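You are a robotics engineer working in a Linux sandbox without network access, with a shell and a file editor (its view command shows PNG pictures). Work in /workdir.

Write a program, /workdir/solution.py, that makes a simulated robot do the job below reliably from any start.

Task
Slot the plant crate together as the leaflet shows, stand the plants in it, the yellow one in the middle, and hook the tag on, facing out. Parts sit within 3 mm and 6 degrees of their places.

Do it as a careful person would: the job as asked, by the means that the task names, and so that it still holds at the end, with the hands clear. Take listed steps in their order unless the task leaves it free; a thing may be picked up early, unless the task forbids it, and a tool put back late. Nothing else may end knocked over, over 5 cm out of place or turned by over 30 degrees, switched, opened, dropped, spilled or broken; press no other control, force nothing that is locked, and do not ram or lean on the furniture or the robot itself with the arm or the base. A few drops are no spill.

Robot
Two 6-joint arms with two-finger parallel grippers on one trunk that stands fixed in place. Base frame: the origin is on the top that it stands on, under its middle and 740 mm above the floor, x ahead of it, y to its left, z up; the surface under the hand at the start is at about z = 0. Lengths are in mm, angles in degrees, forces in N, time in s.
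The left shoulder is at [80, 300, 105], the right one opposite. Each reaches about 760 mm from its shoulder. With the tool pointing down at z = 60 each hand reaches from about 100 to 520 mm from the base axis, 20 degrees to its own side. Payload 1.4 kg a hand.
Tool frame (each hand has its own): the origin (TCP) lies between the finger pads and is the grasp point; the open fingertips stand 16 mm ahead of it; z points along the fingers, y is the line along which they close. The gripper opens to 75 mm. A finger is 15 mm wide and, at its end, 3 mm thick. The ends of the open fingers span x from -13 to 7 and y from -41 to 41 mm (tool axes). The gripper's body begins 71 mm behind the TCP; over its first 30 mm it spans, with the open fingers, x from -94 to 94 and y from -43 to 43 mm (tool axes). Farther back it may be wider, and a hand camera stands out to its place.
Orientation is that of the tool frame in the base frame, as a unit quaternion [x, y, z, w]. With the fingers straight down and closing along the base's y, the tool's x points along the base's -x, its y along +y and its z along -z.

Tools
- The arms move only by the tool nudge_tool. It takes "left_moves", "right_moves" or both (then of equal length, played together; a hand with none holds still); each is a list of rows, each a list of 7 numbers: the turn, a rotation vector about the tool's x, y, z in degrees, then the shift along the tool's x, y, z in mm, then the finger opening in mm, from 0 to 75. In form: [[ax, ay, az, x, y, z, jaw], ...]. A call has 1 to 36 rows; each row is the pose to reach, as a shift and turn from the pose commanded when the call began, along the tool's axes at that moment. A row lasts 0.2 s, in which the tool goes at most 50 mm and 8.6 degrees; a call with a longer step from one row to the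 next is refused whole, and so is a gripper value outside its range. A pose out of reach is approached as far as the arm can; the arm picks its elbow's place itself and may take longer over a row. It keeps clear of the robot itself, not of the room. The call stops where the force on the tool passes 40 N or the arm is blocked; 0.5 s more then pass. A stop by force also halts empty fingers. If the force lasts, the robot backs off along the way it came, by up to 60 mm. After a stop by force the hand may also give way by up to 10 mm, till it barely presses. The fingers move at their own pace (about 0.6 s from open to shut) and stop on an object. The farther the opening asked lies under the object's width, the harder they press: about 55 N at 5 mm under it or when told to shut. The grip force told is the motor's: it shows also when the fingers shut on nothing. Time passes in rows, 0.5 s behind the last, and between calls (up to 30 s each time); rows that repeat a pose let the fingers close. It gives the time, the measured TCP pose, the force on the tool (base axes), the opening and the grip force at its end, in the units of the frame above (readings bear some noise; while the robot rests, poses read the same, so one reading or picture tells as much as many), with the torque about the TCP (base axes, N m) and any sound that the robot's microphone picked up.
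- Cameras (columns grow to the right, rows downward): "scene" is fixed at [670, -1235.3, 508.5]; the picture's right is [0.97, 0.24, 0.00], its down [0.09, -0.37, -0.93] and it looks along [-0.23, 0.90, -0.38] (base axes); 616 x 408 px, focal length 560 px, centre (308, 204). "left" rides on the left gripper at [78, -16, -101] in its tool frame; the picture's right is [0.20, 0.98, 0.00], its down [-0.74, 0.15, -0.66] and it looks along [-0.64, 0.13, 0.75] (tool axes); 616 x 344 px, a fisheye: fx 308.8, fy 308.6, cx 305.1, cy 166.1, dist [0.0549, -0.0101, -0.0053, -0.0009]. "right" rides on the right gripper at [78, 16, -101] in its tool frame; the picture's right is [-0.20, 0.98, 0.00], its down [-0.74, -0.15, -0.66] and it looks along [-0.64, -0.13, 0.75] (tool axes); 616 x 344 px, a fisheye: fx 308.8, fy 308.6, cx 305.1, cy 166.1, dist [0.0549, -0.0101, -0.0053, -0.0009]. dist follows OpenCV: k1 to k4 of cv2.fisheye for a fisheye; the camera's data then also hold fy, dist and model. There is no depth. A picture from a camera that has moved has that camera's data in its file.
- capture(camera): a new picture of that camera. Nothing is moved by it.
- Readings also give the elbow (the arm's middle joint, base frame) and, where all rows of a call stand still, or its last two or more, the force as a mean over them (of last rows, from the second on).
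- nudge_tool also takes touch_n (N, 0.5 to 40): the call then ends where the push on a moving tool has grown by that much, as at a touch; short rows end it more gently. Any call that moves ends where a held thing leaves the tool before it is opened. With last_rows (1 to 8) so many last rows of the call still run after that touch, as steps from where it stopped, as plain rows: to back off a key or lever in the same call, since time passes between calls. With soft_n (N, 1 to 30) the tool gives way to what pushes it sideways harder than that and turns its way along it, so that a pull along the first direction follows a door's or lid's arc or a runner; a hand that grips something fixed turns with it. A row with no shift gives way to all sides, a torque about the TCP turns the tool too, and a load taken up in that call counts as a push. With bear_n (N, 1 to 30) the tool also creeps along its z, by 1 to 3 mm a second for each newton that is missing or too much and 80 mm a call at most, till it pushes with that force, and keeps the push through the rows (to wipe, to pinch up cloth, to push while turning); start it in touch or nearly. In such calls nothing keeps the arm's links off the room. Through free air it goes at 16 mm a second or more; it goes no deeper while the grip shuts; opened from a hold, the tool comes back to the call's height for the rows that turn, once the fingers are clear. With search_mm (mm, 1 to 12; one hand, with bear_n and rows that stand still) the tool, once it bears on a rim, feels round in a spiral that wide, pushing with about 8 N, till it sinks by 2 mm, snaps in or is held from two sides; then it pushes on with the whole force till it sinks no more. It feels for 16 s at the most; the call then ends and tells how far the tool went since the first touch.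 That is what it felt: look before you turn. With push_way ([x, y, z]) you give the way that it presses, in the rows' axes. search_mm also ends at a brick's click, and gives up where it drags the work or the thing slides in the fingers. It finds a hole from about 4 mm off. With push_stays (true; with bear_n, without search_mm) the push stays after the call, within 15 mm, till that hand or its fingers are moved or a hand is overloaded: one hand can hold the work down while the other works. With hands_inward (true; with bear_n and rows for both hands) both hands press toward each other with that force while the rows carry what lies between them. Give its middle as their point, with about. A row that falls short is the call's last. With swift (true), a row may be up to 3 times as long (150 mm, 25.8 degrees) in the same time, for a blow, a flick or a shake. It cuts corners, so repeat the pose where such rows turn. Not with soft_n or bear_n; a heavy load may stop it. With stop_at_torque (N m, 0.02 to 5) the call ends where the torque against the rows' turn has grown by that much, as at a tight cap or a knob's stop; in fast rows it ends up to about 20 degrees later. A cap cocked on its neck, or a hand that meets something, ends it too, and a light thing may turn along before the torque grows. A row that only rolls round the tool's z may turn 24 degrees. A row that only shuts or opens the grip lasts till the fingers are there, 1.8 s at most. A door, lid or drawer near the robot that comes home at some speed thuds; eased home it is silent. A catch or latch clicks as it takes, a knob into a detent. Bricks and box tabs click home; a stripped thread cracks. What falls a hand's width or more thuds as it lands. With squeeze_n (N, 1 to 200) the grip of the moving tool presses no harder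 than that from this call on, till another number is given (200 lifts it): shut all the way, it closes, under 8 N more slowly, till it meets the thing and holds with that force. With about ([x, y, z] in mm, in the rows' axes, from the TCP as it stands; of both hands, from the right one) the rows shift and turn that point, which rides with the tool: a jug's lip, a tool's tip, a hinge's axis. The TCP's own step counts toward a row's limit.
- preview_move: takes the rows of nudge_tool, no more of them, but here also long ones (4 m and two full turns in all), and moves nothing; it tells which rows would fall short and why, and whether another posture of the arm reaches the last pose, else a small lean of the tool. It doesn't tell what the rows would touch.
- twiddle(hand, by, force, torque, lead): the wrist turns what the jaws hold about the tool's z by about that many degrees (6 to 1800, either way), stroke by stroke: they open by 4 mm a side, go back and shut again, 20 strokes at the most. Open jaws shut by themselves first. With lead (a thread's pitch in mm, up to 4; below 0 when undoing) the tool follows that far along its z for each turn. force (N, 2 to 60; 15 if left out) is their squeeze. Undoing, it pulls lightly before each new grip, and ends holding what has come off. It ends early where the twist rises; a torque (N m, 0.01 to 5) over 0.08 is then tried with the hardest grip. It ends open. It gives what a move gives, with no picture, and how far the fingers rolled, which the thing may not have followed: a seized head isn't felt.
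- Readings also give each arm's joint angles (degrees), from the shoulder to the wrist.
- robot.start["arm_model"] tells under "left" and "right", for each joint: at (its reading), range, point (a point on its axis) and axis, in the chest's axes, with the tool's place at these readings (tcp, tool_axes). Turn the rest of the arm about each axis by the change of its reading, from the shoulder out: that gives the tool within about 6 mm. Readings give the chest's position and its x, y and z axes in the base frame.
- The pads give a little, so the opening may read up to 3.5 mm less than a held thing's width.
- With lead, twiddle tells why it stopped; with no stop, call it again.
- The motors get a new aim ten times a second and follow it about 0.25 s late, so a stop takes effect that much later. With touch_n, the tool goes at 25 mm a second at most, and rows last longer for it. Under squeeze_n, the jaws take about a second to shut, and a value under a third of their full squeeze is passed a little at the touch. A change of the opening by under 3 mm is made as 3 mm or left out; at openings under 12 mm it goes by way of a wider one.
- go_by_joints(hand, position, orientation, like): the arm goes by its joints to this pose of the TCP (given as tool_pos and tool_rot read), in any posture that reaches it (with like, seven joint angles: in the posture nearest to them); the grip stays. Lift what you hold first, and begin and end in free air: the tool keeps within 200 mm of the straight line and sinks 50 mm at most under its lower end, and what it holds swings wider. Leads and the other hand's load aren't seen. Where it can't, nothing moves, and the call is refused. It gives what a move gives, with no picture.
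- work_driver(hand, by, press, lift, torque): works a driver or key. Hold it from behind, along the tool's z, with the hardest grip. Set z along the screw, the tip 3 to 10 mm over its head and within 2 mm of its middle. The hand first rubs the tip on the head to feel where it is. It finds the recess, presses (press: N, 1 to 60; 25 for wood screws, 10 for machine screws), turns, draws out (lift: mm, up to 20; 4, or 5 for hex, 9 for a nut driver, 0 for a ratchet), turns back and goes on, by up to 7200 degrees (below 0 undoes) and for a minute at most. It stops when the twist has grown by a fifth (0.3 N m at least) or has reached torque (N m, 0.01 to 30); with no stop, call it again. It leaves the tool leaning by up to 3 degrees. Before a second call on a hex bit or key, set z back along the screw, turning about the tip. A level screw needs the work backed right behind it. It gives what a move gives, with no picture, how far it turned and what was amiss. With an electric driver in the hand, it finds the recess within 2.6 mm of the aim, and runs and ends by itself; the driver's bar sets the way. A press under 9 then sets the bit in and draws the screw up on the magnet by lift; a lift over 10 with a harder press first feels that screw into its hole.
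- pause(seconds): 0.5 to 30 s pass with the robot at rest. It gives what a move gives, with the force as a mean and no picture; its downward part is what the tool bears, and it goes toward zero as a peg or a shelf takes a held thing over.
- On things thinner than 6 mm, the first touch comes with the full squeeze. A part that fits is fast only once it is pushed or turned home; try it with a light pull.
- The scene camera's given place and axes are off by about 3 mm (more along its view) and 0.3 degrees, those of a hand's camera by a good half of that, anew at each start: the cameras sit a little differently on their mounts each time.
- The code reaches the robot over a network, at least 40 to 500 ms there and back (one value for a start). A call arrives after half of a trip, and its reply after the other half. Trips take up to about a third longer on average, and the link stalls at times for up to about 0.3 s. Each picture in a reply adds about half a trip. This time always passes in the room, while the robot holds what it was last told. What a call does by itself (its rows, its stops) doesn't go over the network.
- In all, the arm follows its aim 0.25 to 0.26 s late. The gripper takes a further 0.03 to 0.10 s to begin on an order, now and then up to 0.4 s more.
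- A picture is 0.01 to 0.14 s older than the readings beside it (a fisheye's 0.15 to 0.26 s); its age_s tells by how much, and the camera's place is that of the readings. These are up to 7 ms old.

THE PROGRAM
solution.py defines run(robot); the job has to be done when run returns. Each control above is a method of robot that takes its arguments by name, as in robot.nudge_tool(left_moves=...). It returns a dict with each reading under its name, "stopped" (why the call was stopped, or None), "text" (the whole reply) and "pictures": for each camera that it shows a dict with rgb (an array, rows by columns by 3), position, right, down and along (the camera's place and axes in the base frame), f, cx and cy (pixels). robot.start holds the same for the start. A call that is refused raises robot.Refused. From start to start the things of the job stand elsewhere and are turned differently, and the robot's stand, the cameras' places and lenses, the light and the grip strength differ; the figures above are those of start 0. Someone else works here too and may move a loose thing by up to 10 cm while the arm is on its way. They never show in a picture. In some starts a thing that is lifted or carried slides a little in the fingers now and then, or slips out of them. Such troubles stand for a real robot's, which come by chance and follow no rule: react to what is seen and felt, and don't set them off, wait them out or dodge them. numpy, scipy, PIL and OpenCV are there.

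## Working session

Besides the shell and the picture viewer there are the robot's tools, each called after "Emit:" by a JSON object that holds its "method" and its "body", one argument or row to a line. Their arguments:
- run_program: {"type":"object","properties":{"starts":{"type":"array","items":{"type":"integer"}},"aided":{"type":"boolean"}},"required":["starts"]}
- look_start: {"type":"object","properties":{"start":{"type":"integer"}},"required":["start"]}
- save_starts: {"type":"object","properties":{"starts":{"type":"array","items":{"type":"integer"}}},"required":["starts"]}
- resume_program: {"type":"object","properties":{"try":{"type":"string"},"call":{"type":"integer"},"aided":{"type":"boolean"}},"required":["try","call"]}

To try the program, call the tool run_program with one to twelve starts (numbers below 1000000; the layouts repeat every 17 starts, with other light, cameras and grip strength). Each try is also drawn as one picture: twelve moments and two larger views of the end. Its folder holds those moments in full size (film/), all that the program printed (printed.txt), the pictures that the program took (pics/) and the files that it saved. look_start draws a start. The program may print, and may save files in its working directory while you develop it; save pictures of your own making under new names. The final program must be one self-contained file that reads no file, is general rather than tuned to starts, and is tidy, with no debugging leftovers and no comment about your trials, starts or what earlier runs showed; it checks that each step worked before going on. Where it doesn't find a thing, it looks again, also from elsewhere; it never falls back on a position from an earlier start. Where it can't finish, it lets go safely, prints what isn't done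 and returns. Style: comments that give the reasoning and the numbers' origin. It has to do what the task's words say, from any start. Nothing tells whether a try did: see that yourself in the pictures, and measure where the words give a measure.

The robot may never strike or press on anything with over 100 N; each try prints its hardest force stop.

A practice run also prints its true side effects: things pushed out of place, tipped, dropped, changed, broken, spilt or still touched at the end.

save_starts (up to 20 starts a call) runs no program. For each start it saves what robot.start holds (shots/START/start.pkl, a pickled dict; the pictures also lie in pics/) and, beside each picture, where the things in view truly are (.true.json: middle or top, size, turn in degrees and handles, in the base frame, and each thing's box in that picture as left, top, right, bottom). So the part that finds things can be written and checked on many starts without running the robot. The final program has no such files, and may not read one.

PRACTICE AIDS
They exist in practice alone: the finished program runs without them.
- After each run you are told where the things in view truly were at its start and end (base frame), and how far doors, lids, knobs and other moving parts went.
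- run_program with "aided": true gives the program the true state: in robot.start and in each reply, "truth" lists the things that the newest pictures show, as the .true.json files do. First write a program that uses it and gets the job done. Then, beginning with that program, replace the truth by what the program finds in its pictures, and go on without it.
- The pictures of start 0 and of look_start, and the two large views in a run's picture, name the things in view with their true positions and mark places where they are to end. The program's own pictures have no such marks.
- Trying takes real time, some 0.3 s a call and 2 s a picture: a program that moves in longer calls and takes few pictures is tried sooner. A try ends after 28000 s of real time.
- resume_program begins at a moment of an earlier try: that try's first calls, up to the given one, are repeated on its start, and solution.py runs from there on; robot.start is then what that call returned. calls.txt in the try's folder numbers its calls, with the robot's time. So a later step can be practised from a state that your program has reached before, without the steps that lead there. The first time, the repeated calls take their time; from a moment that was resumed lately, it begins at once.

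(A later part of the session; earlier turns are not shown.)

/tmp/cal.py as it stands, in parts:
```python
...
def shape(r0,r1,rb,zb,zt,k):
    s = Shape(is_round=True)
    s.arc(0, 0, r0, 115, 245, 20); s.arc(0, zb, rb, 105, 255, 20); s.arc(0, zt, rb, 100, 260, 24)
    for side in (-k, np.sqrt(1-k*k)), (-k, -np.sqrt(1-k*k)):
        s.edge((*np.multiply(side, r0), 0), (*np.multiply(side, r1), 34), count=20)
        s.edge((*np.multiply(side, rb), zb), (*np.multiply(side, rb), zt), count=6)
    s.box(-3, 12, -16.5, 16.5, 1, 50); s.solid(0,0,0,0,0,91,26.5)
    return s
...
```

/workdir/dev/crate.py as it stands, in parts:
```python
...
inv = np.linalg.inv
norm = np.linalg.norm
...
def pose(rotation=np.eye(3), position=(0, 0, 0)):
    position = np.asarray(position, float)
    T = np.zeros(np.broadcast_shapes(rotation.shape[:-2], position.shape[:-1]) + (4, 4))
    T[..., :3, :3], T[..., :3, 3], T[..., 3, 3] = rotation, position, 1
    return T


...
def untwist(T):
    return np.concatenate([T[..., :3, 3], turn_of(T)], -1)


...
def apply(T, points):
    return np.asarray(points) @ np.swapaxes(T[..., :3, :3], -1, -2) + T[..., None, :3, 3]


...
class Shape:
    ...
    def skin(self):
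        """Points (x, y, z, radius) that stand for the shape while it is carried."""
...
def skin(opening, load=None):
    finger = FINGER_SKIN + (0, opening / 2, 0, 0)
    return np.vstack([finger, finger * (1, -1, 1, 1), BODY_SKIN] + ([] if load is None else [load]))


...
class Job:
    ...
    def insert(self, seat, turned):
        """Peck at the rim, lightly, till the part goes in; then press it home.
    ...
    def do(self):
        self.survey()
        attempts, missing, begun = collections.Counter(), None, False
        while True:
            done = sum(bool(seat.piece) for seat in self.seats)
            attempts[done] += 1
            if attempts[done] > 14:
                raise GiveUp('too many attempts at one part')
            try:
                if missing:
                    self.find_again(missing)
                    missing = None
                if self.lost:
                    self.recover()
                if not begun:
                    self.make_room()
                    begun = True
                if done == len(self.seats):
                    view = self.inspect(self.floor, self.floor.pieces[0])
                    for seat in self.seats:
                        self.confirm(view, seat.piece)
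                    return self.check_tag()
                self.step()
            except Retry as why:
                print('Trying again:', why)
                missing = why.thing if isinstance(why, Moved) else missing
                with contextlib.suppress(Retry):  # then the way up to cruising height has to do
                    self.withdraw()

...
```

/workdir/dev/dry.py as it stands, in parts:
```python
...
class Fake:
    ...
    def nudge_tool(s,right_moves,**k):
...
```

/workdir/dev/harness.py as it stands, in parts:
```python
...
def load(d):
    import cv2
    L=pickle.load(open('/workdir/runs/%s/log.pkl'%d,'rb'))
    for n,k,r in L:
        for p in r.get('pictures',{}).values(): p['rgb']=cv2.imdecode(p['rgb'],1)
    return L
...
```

View /workdir/runs/056_start109/film.png

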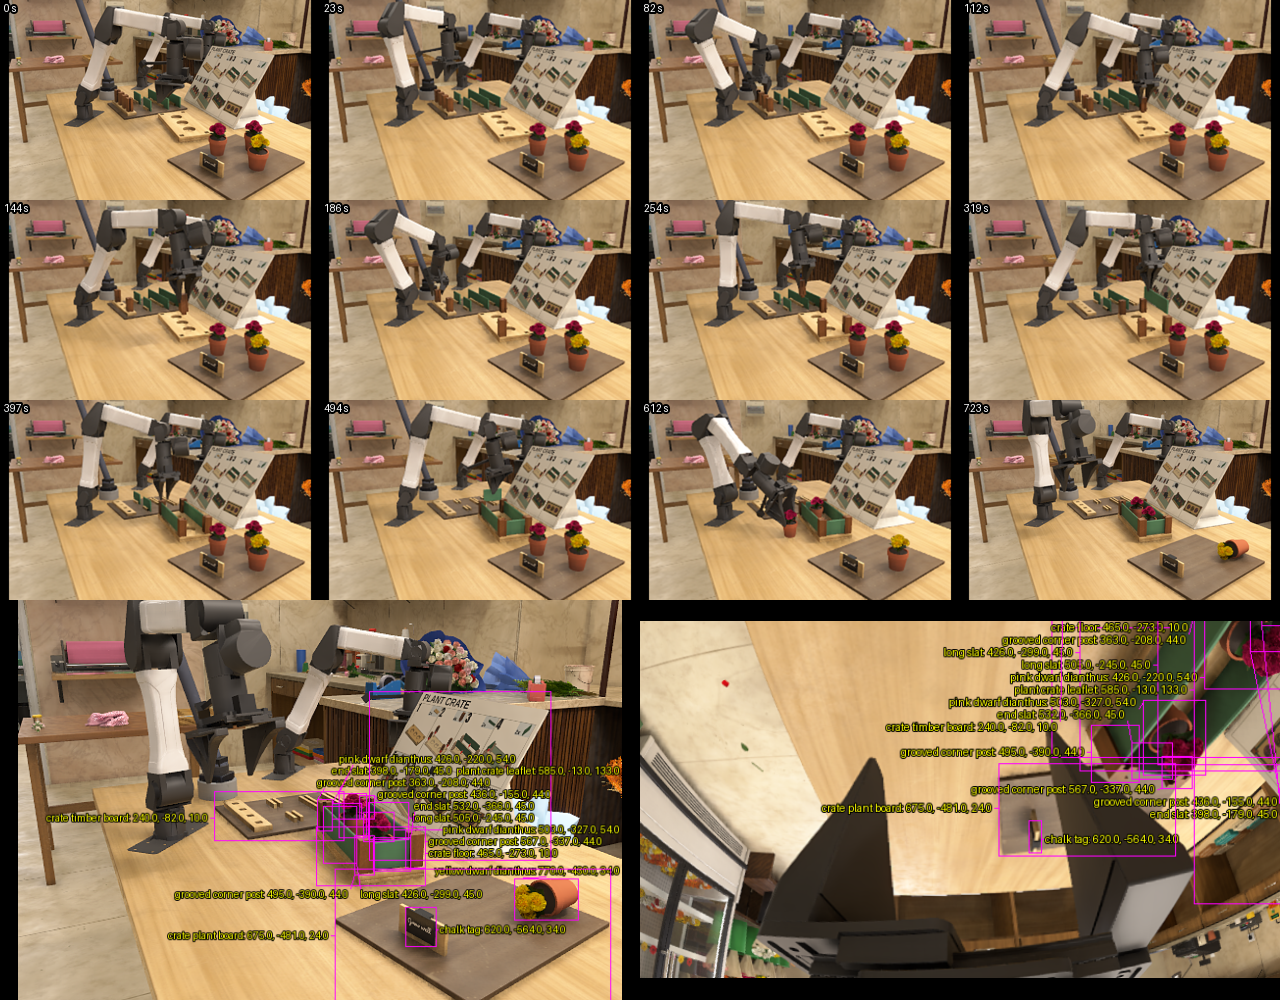

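```bash
cd /workdir; cp solution.py dev/final_056.py; ls runs/056_start109 runs/056_start109/film; ls runs/056_start109/pics | tail -32 | tr '\n' ' '; echo; sed -n '325,383p' runs/056_start109/calls.txt | cut -c1-150
```

```text
runs/056_start109:
calls.txt
film
film.png
pics
printed.txt
solution.py

runs/056_start109/film:
00_0s.png
01_23s.png
02_82s.png
03_112s.png
04_144s.png
05_186s.png
06_254s.png
07_319s.png
08_397s.png
09_494s.png
10_612s.png
11_723s.png
389_right.json 389_right.png 391_right.json 391_right.png 393_right.json 393_right.png 395_right.json 395_right.png 397_right.json 397_right.png 399_right.json 399_right.png 403_right.json 403_right.png 406_right.json 406_right.png 408_right.json 408_right.png 410_right.json 410_right.png 412_right.json 412_right.png 417_right.json 417_right.png 419_right.json 419_right.png 421_right.json 421_right.png 423_right.json 423_right.png 425_right.json 425_right.png 
325 606.4 s capture
326 611.9 s nudge_tool
327 613.1 s nudge_tool
328 614.6 s nudge_tool
329 617.4 s nudge_tool
330 618.8 s nudge_tool
331 621.2 s nudge_tool
332 621.5 s capture
333 628.3 s nudge_tool
334 628.5 s capture
335 630.2 s nudge_tool
336 630.5 s capture
337 632.0 s nudge_tool
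338 637.2 s nudge_tool
339 637.4 s capture
340 639.0 s nudge_tool
341 641.8 s nudge_tool
342 643.1 s nudge_tool
343 644.9 s nudge_tool
344 645.1 s capture
345 647.3 s nudge_tool
346 649.1 s nudge_tool
347 649.3 s capture
348 653.3 s nudge_tool
349 653.6 s capture
350 657.9 s nudge_tool
351 658.1 s capture
352 664.0 s nudge_tool
353 664.3 s capture
354 667.0 s nudge_tool
355 667.2 s capture
356 669.1 s nudge_tool
357 669.4 s capture
358 671.0 s nudge_tool
359 672.7 s nudge_tool
360 675.5 s nudge_tool
361 675.7 s capture
362 679.6 s nudge_tool
363 679.8 s capture
364 681.7 s pause
365 682.0 s capture
366 685.8 s nudge_tool
367 686.0 s capture
368 687.8 s nudge_tool
369 688.1 s capture
370 690.4 s nudge_tool
371 692.7 s nudge_tool
372 694.0 s nudge_tool
373 695.8 s nudge_tool
374 696.0 s capture
375 698.5 s nudge_tool
376 698.7 s capture
377 700.7 s nudge_tool
378 700.9 s capture
379 702.8 s pause
380 703.1 s capture
381 713.8 s nudge_tool
382 714.1 s capture
383 723.0 s nudge_tool
```

```bash
cd /workdir; python3 - <<'E'
import glob,cv2,numpy as np,json
fs=sorted(glob.glob('runs/056_start109/pics/*_right.png'))[-13:-1]
ims=[]
for f in fs:
    im=cv2.imread(f); cv2.putText(im,f.split('/')[-1][:3],(5,20),0,.6,(0,255,255),2); ims.append(im)
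    j=json.load(open(f[:-4]+'.json')); print(f[-13:],np.round(j['position'],1),np.round(j['along'],2))
cv2.imwrite('v/p.png',np.vstack([np.hstack(ims[i:i+3]) for i in range(0,12,3)]))
E
```

```text
395_right.png [ 392.8 -353.8  148. ] [ 0.85  0.21 -0.48]
397_right.png [ 392.6 -353.7  137.4] [ 0.85  0.21 -0.48]
399_right.png [ 392.6 -353.7  129.3] [ 0.85  0.21 -0.48]
403_right.png [ 368.3 -361.7  191.6] [ 0.85  0.2  -0.48]
406_right.png [ 465.4 -410.4  183.5] [ 0.89 -0.38 -0.26]
408_right.png [ 465.4 -410.4  183.5] [ 0.89 -0.38 -0.26]
410_right.png [ 525.8 -433.6  130.1] [ 0.92 -0.37  0.14]
412_right.png [ 544.4 -439.7   88.2] [ 0.92 -0.37  0.15]
417_right.png [ 465.7 -412.6  184.2] [ 0.89 -0.39 -0.25]
419_right.png [ 424.7 -441.3  203. ] [ 0.82 -0.47 -0.34]
421_right.png [ 443.8 -362.5  207.4] [ 0.89 -0.29 -0.34]
423_right.png [ 443.8 -362.6  207.5] [ 0.89 -0.29 -0.34]
```

View /workdir/v/p.png

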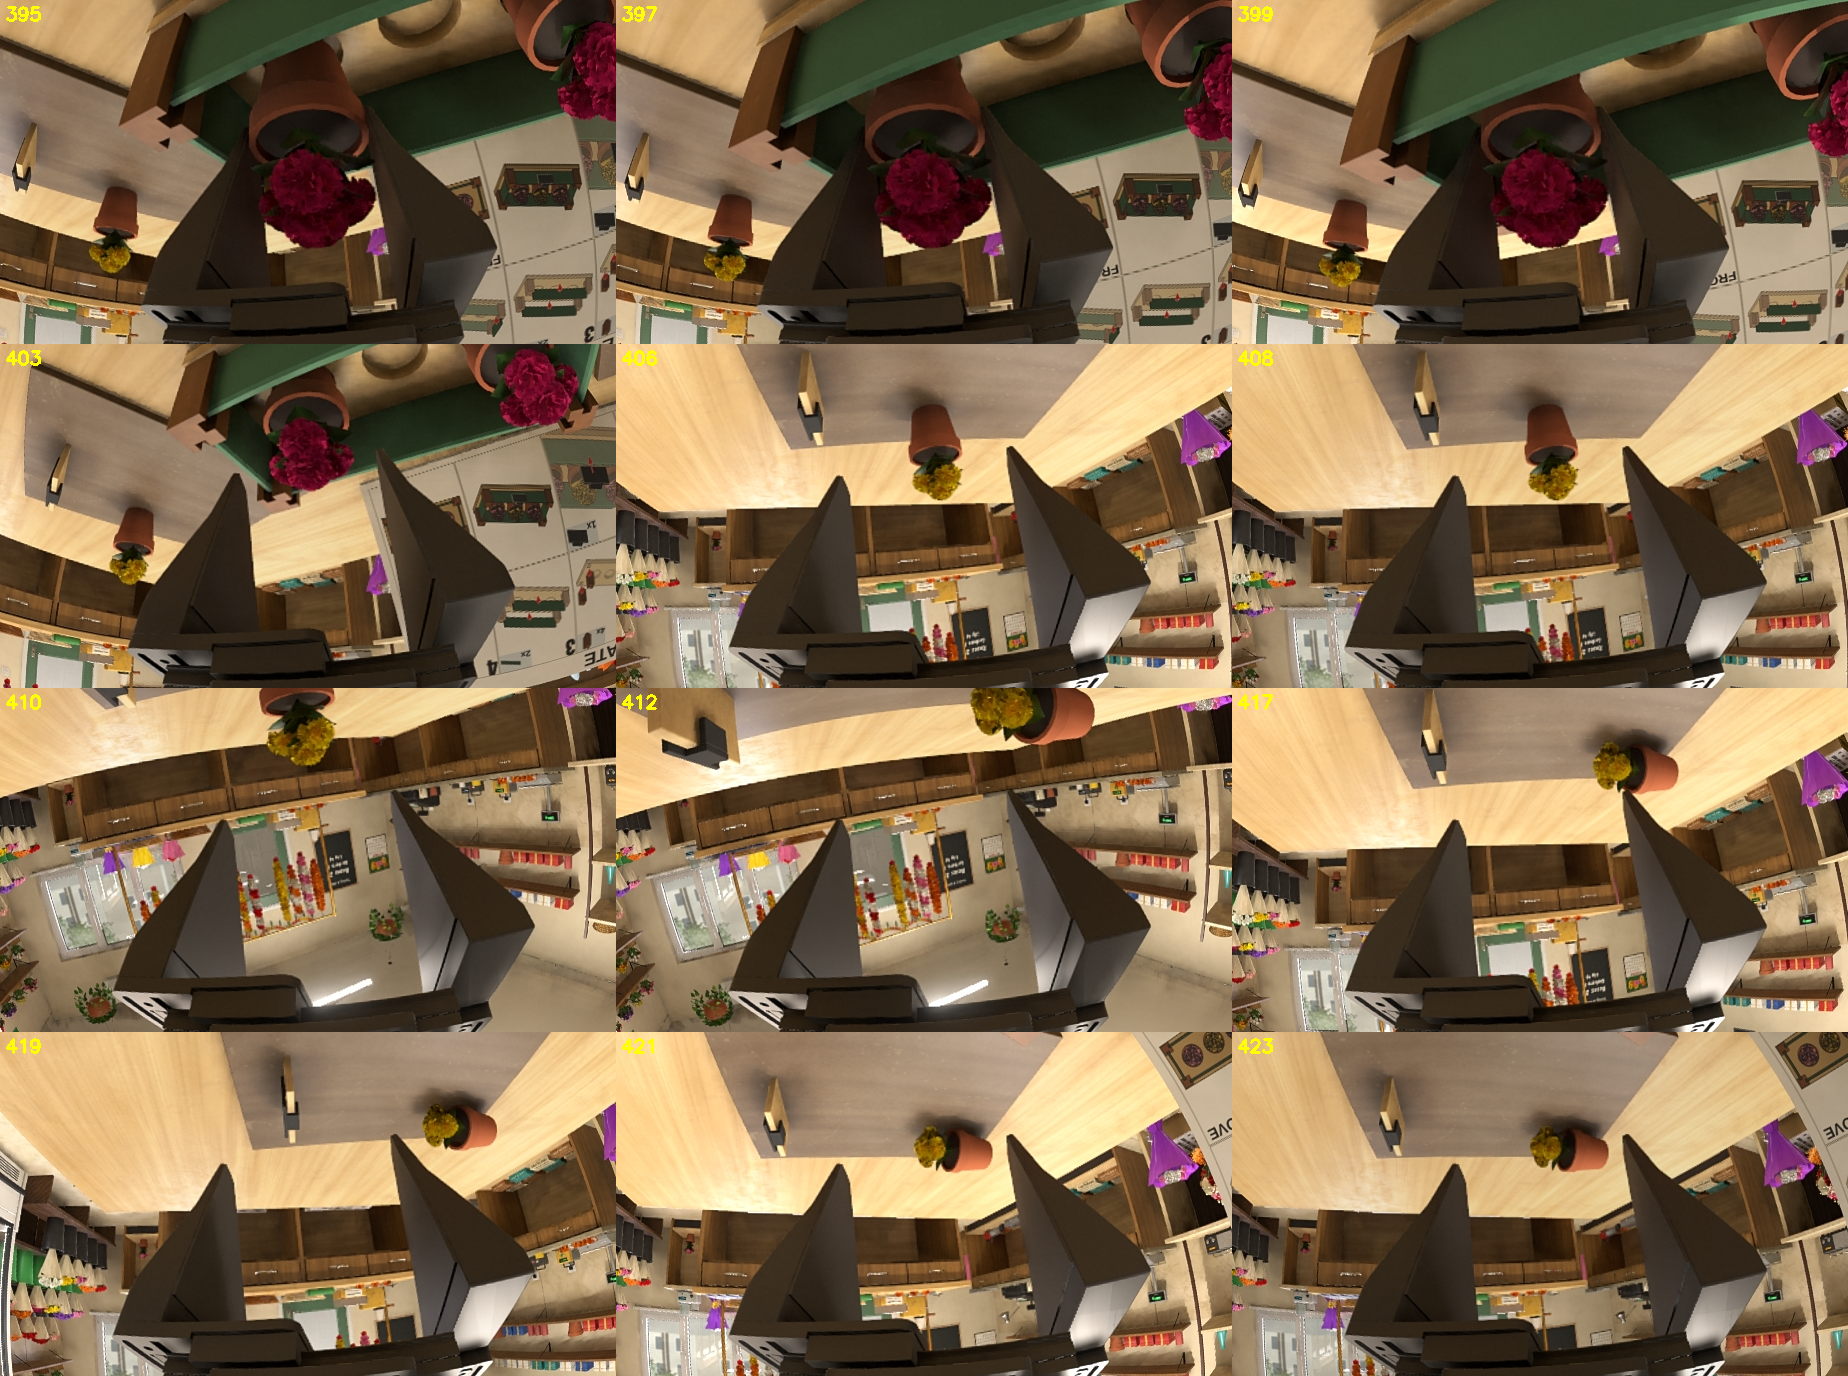

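```bash
cd /workdir; python3 - <<'E'
import sys,json,numpy as np
sys.path.insert(0,'dev'); import crate as C
for n in (408,410,412):
    j=json.load(open('runs/056_start109/pics/%d_right.json'%n))
    cam=C.pose(np.array([j['right'],j['down'],j['along']]).T,j['position']); T=cam@C.inv(C.CAMERA)
    s=C.skin(75); P=C.apply(T,s[:,:3])
    side=np.hypot(P[:,0]-731,P[:,1]+506)-26.5; gap=np.hypot(np.maximum(side,0),np.maximum(P[:,2]-99,0))-s[:,3]
    print(n,'tcp',T[:3,3].round(0),'tilt %.0f'%np.degrees(np.arccos(-T[2,2])),'gap to plant by readings %.0f'%gap.min(),'lowest %.0f'%(P[:,2]-s[:,3]).min())
E
grep -l "not where" runs/*/printed.txt | while read f; do echo "$f: $(grep 'Trying\|Stopped' $f | sed 's/Trying again: //' | tr '\n' ';' | cut -c1-200)"; done | tail -25
python3 - <<'E'
import numpy as np
R={102:((467,-282,-39),[(582,-317),(408,-176),(526,-388),(352,-246)],[(438,-319),(496,-245),(556,-354),(378,-210)],[(415,-240),(467,-282),(518,-323)],(439,-318)),
103:((445,-216,-47),[(554,-266),(489,-328),(335,-165)],[(411,-248),(479,-183),(366,-133),(523,-298)],[(399,-169),(446,-216),(489,-264)],(410,-247)),
104:((374,-328,-28),[(494,-342),(452,-421),(255,-315),(297,-235)],[(353,-369),(398,-286),(475,-382),(274,-274)],[(315,-298),(372,-328),(432,-360)],(352,-368)),
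105:((451,-292,-34),[(568,-318),(518,-392),(383,-192),(332,-266)],[(424,-331),(476,-252),(545,-356),(355,-228)],[(395,-256),(449,-292),(505,-330)],(425,-331)),
106:((465,-197,-43),[(577,-240),(352,-154),(516,-307)],[(432,-232),(497,-163),(548,-276),(380,-120)],[(416,-153),(463,-197),(513,-242)],(431,-231)),
107:((409,-272,-59),[(313,-199),(429,-390),(390,-153),(506,-344)],[(369,-295),(450,-246),(351,-173),(469,-369)],[(376,-216),(412,-272),(443,-328)],(370,-295)),
108:((422,-243,-17),[(542,-233),(328,-167),(516,-319),(302,-253)],[(408,-288),(435,-197),(532,-276),(312,-209)],[(358,-224),(421,-244),(484,-264)],(409,-288)),
110:((401,-331,-51),[(507,-389),(365,-215),(437,-445),(295,-272)],[(364,-360),(437,-300),(328,-243),(473,-419)],[(359,-281),(401,-331),(443,-382)],(364,-358)),
111:((405,-281,-36),[(522,-311),(469,-384),(287,-251),(341,-179)],[(377,-319),(433,-242),(498,-348),(311,-214)],[(352,-244),(404,-282),(458,-321)],(378,-319))}
from scipy.optimize import least_squares
H=[np.array(h,float) for h in ([(112,45),(112,-45),(-112,45),(-112,-45)],[(0,47.5),(0,-47.5),(114.5,0),(-114.5,0)],[(-66,0),(0,0),(66,0)],[(0,-47.5)])]
def off(f,pts,h):
    a=np.radians(f[2]); M=np.array([[np.cos(a),np.sin(a)],[-np.sin(a),np.cos(a)]]); L=(np.array(pts,float).reshape(-1,2)-f[:2])@M.T
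    return np.array([min(l-h,key=np.linalg.norm) for l in L])
for k,(f,*g) in R.items():
    f=np.array(f,float); ff=least_squares(lambda x:off(x,g[0],H[0]).ravel(),f,bounds=(f-.5,f+.5)).x
    print(k,' | '.join('%s %.1f/%.1f'%(n,*(np.linalg.norm(off(x,p,h),axis=1).max() for x in (f,ff))) for n,p,h in zip(('post','slat','pot','tag'),g,H)))
E
cat > dev/exp_109.py <<'E'
import sys,numpy as np,json
sys.path.insert(0,'/workdir/dev')
import crate as C
from scipy.spatial.transform import Rotation
def run(robot):
    def T_of(n):
        j=json.load(open('/workdir/runs/056_start109/pics/%d_right.json'%n))
        return C.pose(np.array([j['right'],j['down'],j['along']]).T,j['position'])@C.inv(C.CAMERA)
    step=C.untwist(C.inv(T_of(410))@T_of(412))/4
    def show(tag,r=None):
        t=robot.capture(camera='scene')['truth']; t=t['things'] if isinstance(t,dict) else t
        print(tag,r and (r['right_tool_pos'],r['right_contact_force']),[(x['centre'],x['tilt']) for x in t if 'yellow' in x['name']])
    show('start')
    for i in range(4):
        show(i,robot.nudge_tool(right_moves=[[*step[3:],*step[:3],75]]))
    show('later',robot.pause(seconds=1))
E
printf "import sys; sys.path.insert(0,'/workdir/dev')\nfrom exp_109 import run\n" > solution.py
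```

```text
408 tcp [ 578. -458.  144.] tilt 34 gap to plant by readings 128 lowest 126
410 tcp [ 645. -481.  142.] tilt 58 gap to plant by readings 68 lowest 104
412 tcp [ 663. -487.  101.] tilt 58 gap to plant by readings 38 lowest 62
runs/013_start15/printed.txt: the other pink plant is not where it was;the other pink plant is not where it was;a pose is out of reach;the plant does not go home;the crate floor is not where it was;a plant is not home;the arm stop
runs/014_start5/printed.txt: the pink plant is not where it was;the pink plant is not where it was;the pink plant is not where it was;the pink plant is not where it was;the pink plant is not where it was;the pink plant is not whe
runs/017_start10/printed.txt: a plant has left the fingers;the pink plant is not where it was;the hand is not at the plant;the hand is not at the plant;the hand is not at the plant;the hand is not at the plant;the hand is not at t
runs/024_start10/printed.txt: a part has slipped;the pink plant is not where it was;Stopped: the pink plant cannot be found.  Not done: plant, plant, plant, tag.;
runs/025_start33/printed.txt: the timber board is not where it was;the crate floor is not where it was;
runs/029_start46/printed.txt: a part has slipped;the loose part is not where it was;a row fell short;a row fell short;a row fell short;a row fell short;a row fell short;the loose part is not where it was;a row fell short;a row fel
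runs/031_start46/printed.txt: a part has slipped;the loose part is not where it was;the loose part is not where it was;Stopped: the loose part cannot be found;
runs/032_start46/printed.txt: a part has slipped;the loose part is not where it was;the loose part is not where it was;Stopped: a fallen post is out of reach;
runs/034_start46/printed.txt: the crate floor is not where it was;the crate floor is not where it was;the crate floor is not where it was;the crate floor is not where it was;the crate floor is not where it was;the crate floor is n
runs/035_start10/printed.txt: the loose part is not where it was;the fingers did not close on the long slat;the hand is not at the long slat;the fingers did not close on the long slat;the fingers did not close on the long slat;the
runs/036_start10/printed.txt: the loose part is not where it was;the crate floor is not where it was;a long slat is not in its place;the loose part is not where it was;a part has slipped;the loose part is not where it was;the long
runs/038_start46/printed.txt: a part has slipped;the loose part is not where it was;the loose part is not where it was;a part has slipped;the loose part is not where it was;the loose part is not where it was;the loose part is not 
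runs/039_start49/printed.txt: a part has slipped;the pink plant is not where it was;the pink plant is not where it was;the pink plant is not where it was;the pink plant is not where it was;the pink plant is not where it was;the pi
runs/039_start54/printed.txt: the yellow plant is not where it was;Stopped: the yellow plant cannot be found.  Not done: plant, tag.;
runs/043_start61/printed.txt: the yellow plant is not where it was;Stopped: no plant is within reach.  Not done: plant, tag.;
runs/043_start64/printed.txt: the plant board is not where it was;the plant board is not where it was;Stopped: the plant board cannot be found.  Not done: tag.;
runs/046_start2/printed.txt: a part has slipped;the yellow plant is not where it was;
runs/046_start6/printed.txt: the crate floor is not where it was;
runs/047_start76/printed.txt: a part has slipped;the other pink plant is not where it was;
runs/051_start79/printed.txt: a part has slipped;the loose part is not where it was;
runs/052_start85/printed.txt: the pink plant is not where it was;
runs/052_start86/printed.txt: the yellow plant is not where it was;
runs/053_start101/printed.txt: a part has slipped;the loose part is not where it was;the loose part is not where it was;Stopped: the fingers cannot get at the fallen long slat.  Not done: long slat, end slat, end slat, plant, plant
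runs/055_start104/printed.txt: the long slat does not go home;a part has slipped;the yellow plant is not where it was;
runs/056_start109/printed.txt: the yellow plant is not where it was;Stopped: the fingers cannot get at the fallen plant.  Not done: plant, tag.;
102 post 0.6/0.8 | slat 0.9/1.0 | pot 0.8/0.8 | tag 2.1/2.0
103 post 1.3/0.2 | slat 1.7/0.9 | pot 1.6/1.5 | tag 1.4/1.2
104 post 1.2/0.6 | slat 1.7/1.5 | pot 2.0/2.5 | tag 2.0/2.1
105 post 1.2/0.6 | slat 1.7/1.4 | pot 2.0/1.5 | tag 0.7/1.2
106 post 0.8/0.6 | slat 1.7/0.9 | pot 2.0/1.5 | tag 1.8/1.6
107 post 1.5/0.6 | slat 1.6/1.1 | pot 3.0/2.5 | tag 2.3/1.6
108 post 0.4/0.3 | slat 1.1/1.1 | pot 2.0/1.9 | tag 1.0/1.0
110 post 1.4/0.7 | slat 1.4/1.3 | pot 1.4/1.6 | tag 2.9/2.6
111 post 1.1/0.9 | slat 1.4/1.4 | pot 1.8/1.8 | tag 1.0/1.4
```

Emit:
{"method": "resume_program", "body": {
  "try": "056_start109",
  "call": 367,
  "aided": true
}}

```text
start 109: the program ran to its end; ended at 694 s after 11 calls; force stops 0; side effects: none; picture: runs/057_start109/film.png
truly, at the start (base frame, mm): crate floor middle [465.0, -273.0, 10.0], turned -54.0 degrees; grooved corner post middle [109.0, -107.0, 44.0], turned -44.0 degrees; grooved corner post middle [147.0, -143.0, 44.0], turned 46.0 degrees; grooved corner post middle [184.0, -179.0, 44.0], turned 46.0 degrees; grooved corner post middle [222.0, -215.0, 44.0], turned -44.0 degrees; long slat middle [324.0, 6.0, 33.0], turned -44.0 degrees; long slat middle [283.0, -38.0, 33.0], turned -44.0 degrees; end slat middle [186.0, -55.0, 33.0], turned -44.0 degrees; end slat middle [269.0, -136.0, 33.0], turned -44.0 degrees; pink dwarf dianthus middle [620.0, -456.0, 54.0], turned 56.0 degrees; yellow dwarf dianthus middle [731.0, -506.0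, 54.0], turned 126.0 degrees; pink dwarf dianthus middle [717.0, -400.0, 54.0], turned -164.0 degrees; chalk tag middle [620.0, -564.0, 34.0], turned -34.0 degrees; crate timber board middle [241.0, -81.0, 10.0], turned -44.0 degrees; plant crate leaflet middle [585.0, -13.0, 133.0], turned -50.0 degrees; crate plant board middle [675.0, -481.0, 24.0], turned -34.0 degrees
truly, at the end (base frame, mm): crate floor middle [465.0, -273.0, 10.0], turned -54.0 degrees; grooved corner post middle [567.0, -337.0, 44.0], turned 126.0 degrees; grooved corner post middle [436.0, -155.0, 44.0], turned -144.0 degrees; grooved corner post middle [495.0, -390.0, 44.0], turned 35.0 degrees; grooved corner post middle [363.0, -208.0, 44.0], turned -54.0 degrees; long slat middle [505.0, -245.0, 45.0], turned 126.0 degrees; long slat middle [426.0, -299.0, 45.0], turned 126.0 degrees; end slat middle [398.0, -179.0, 45.0], turned -144.0 degrees; end slat middle [532.0, -366.0, 45.0], turned 36.0 degrees; pink dwarf dianthus middle [426.0, -220.0, 54.0], turned 123.0 degrees; yellow dwarf dianthus middle [770.0, -430.0, 34.0], turned 136.0 degrees; pink dwarf dianthus middle [503.0, -327.0, 54.0], turned -157.0 degrees; chalk tag middle [620.0, -564.0, 34.0], turned -34.0 degrees; crate plant board middle [675.0, -481.0, 24.0], turned -34.0 degrees; plant crate leaflet middle [585.0, -13.0, 133.0], turned -50.0 degrees; crate timber board middle [240.0, -82.0, 10.0], turned -44.0 degrees
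start None [([731.0, -506.0, 54.0], 0)]
0 ([649.4, -480.5, 142.4], [3.9, -1.8, 3.9]) [([731.0, -506.0, 54.0], 0)]
1 ([653.1, -483.3, 127.2], [-0.5, 0.1, 0.7]) [([762.0, -449.0, 56.0], 10)]
2 ([657.7, -484.2, 120.1], [7.0, -1.5, 2.2]) [([770.0, -430.0, 34.0], 90)]
3 ([661.8, -487.2, 107.2], [-9.9, 5.1, -0.2]) [([770.0, -430.0, 34.0], 90)]
later ([661.9, -486.5, 107.3], [-0.6, 0.8, 1.0]) [([770.0, -430.0, 34.0], 90)]
```

```bash
cd /workdir; cp dev/final_056.py solution.py; ls runs | tail -2; ls runs/057*/pics | tail -14
```

```text
056_start111
057_start109
411_right.json
411_right.png
412_scene.json
412_scene.png
414_scene.json
414_scene.png
416_scene.json
416_scene.png
418_scene.json
418_scene.png
420_scene.json
420_scene.png
422_scene.json
422_scene.png
```

```bash
cd /workdir; cmp solution.py runs/056_start109/solution.py && echo "final file in place"; python3 - <<'E'
import cv2,numpy as np
ims=[]
for n in (412,414,416,418):
    im=cv2.imread('runs/057_start109/pics/%d_scene.png'%n)[150:400,280:616]; im=cv2.resize(im,None,fx=2,fy=2,interpolation=cv2.INTER_CUBIC); cv2.putText(im,str(n),(5,20),0,.6,(0,255,255),2); ims.append(im)
cv2.imwrite('v/p.png',np.vstack([np.hstack(ims[:2]),np.hstack(ims[2:])]))
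E
```

```text
final file in place
```

View /workdir/v/p.png

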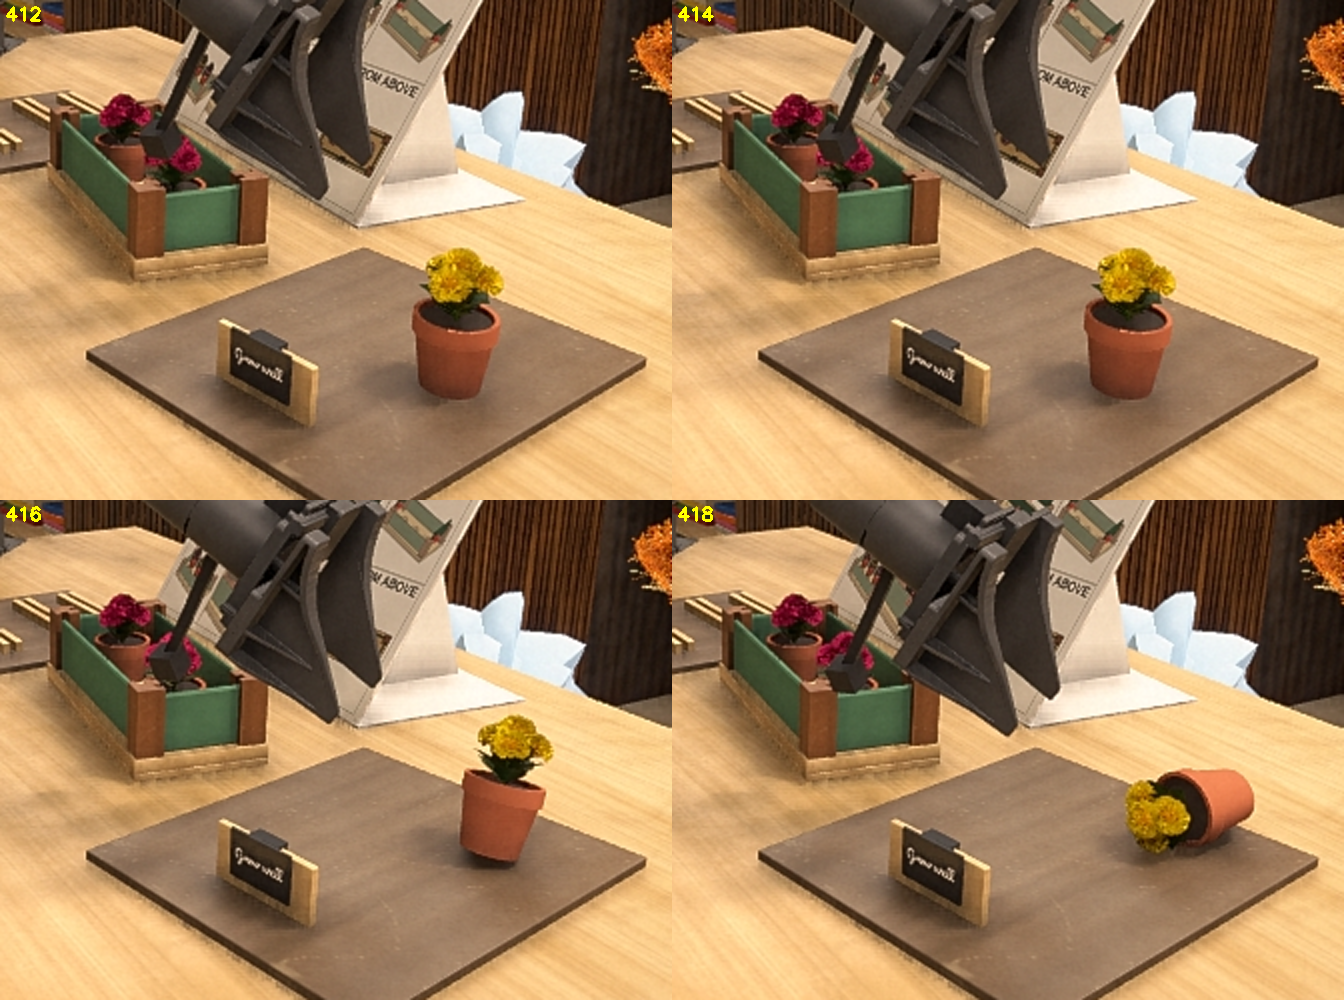

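```bash
cd /workdir; python3 - <<'E'
import cv2,numpy as np,glob
ims=[]
for d in sorted(glob.glob('runs/05[56]_start*')):
    if d.endswith('109'): continue
    f=sorted(glob.glob(d+'/film/*.png'))[-1]; im=cv2.imread(f); h,w=im.shape[:2]
    im=im[int(.32*h):int(.85*h),int(.33*w):int(.85*w)]; im=cv2.resize(im,(560,380),interpolation=cv2.INTER_CUBIC); cv2.putText(im,d[-3:],(5,20),0,.7,(0,255,255),2); ims.append(im)
cv2.imwrite('v/ends.png',np.vstack([np.hstack(ims[i:i+3]) for i in (0,3,6)]))
fs=sorted(glob.glob('runs/055_start104/pics/*_right.png'))[-40:-15]
ims=[]
for f in fs:
    im=cv2.resize(cv2.imread(f),None,fx=.55,fy=.55,interpolation=cv2.INTER_AREA); cv2.putText(im,f.split('/')[-1][:3],(5,20),0,.6,(0,255,255),2); ims.append(im)
cv2.imwrite('v/p.png',np.vstack([np.hstack(ims[i:i+5]) for i in range(0,25,5)]))
E
```

```text
(no output)
```

View /workdir/v/ends.png

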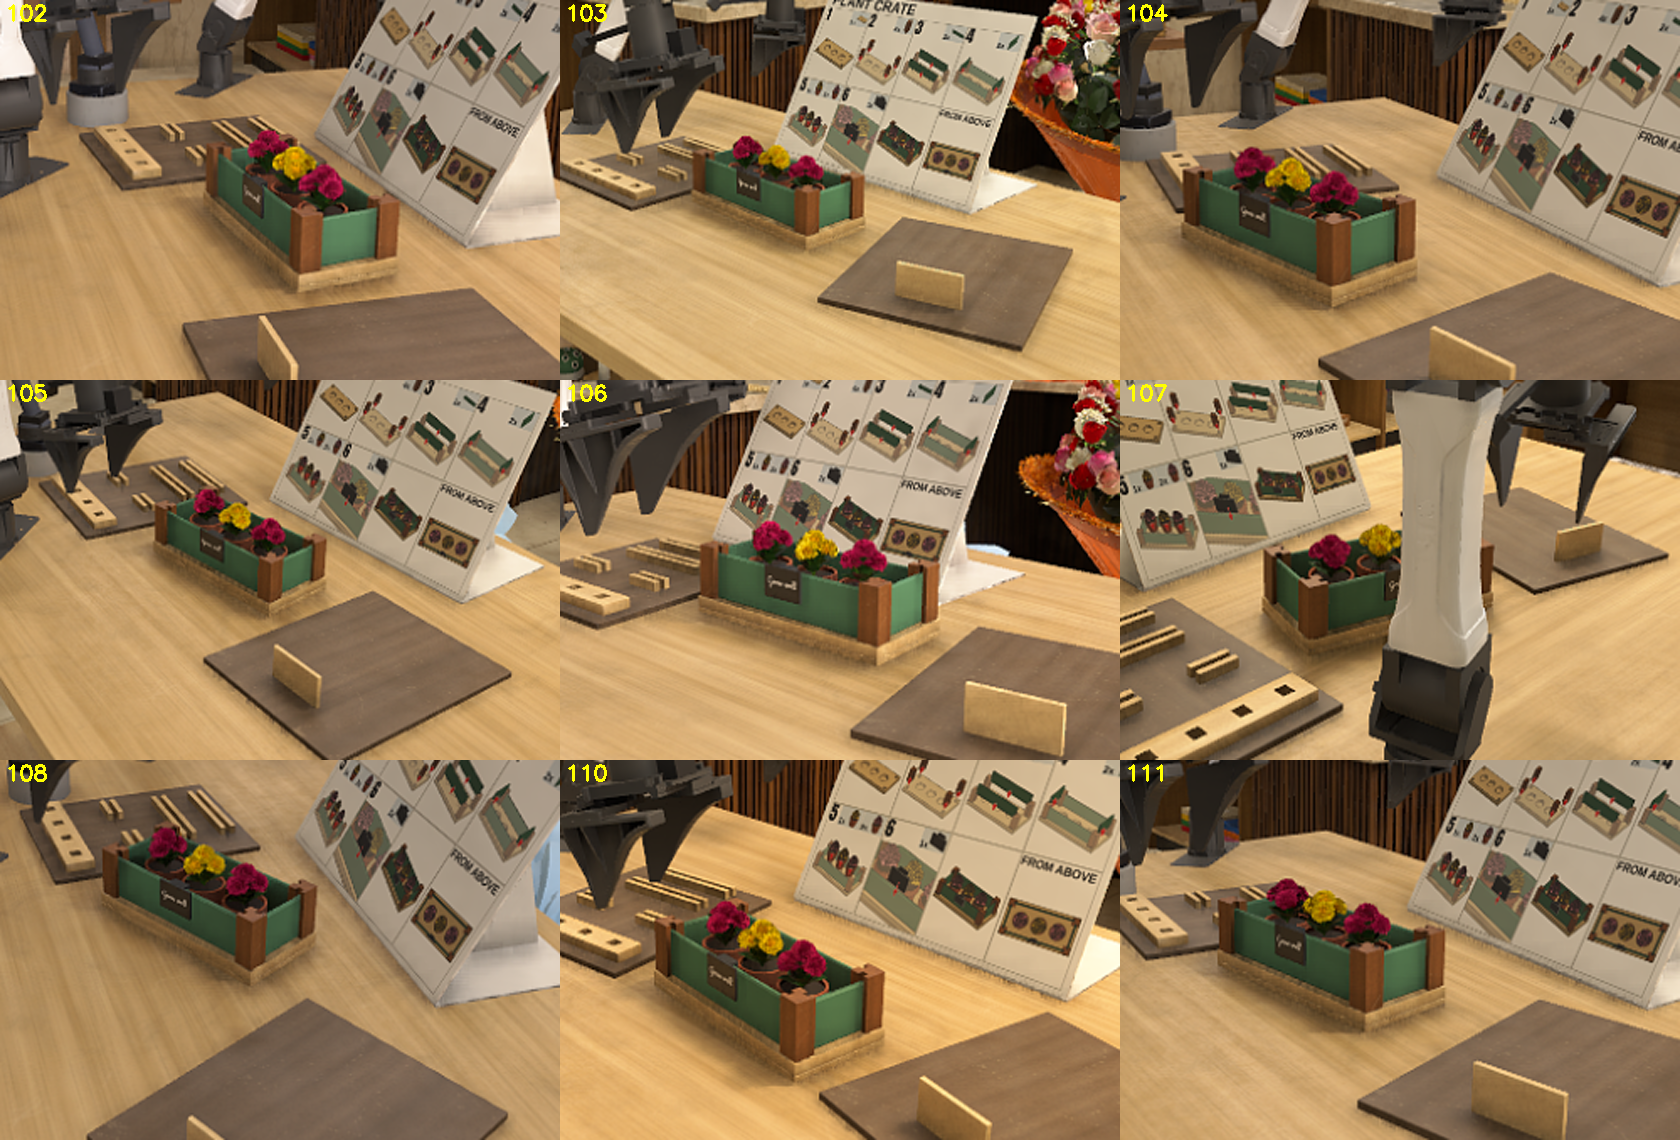

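View /workdir/v/p.png

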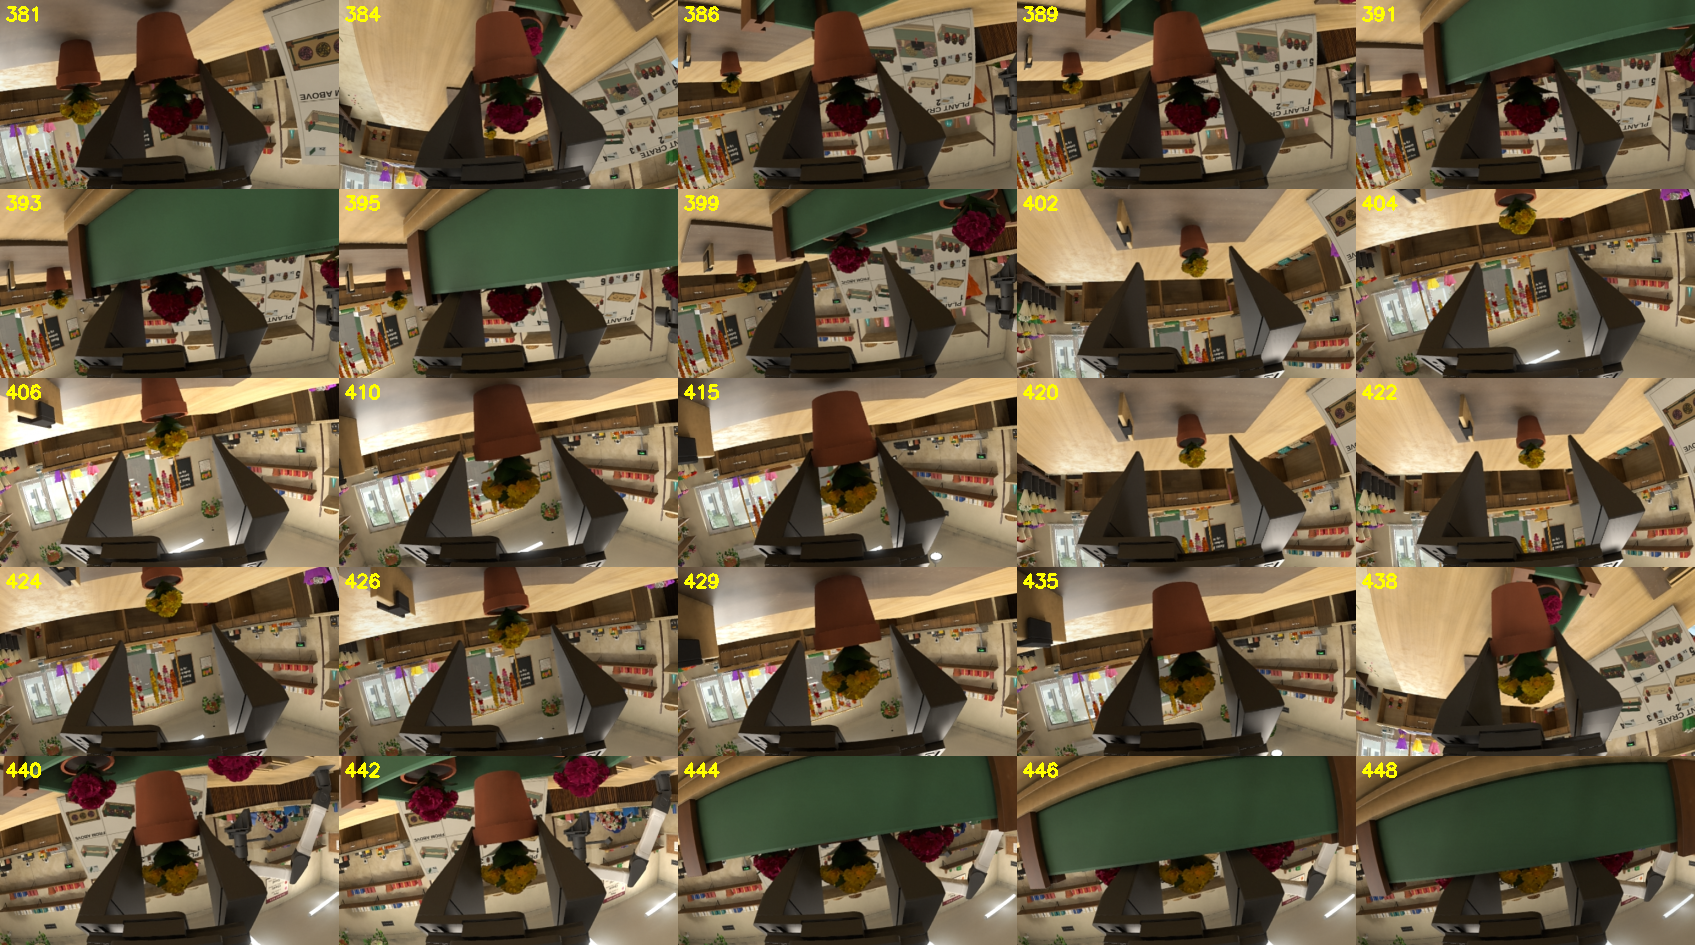

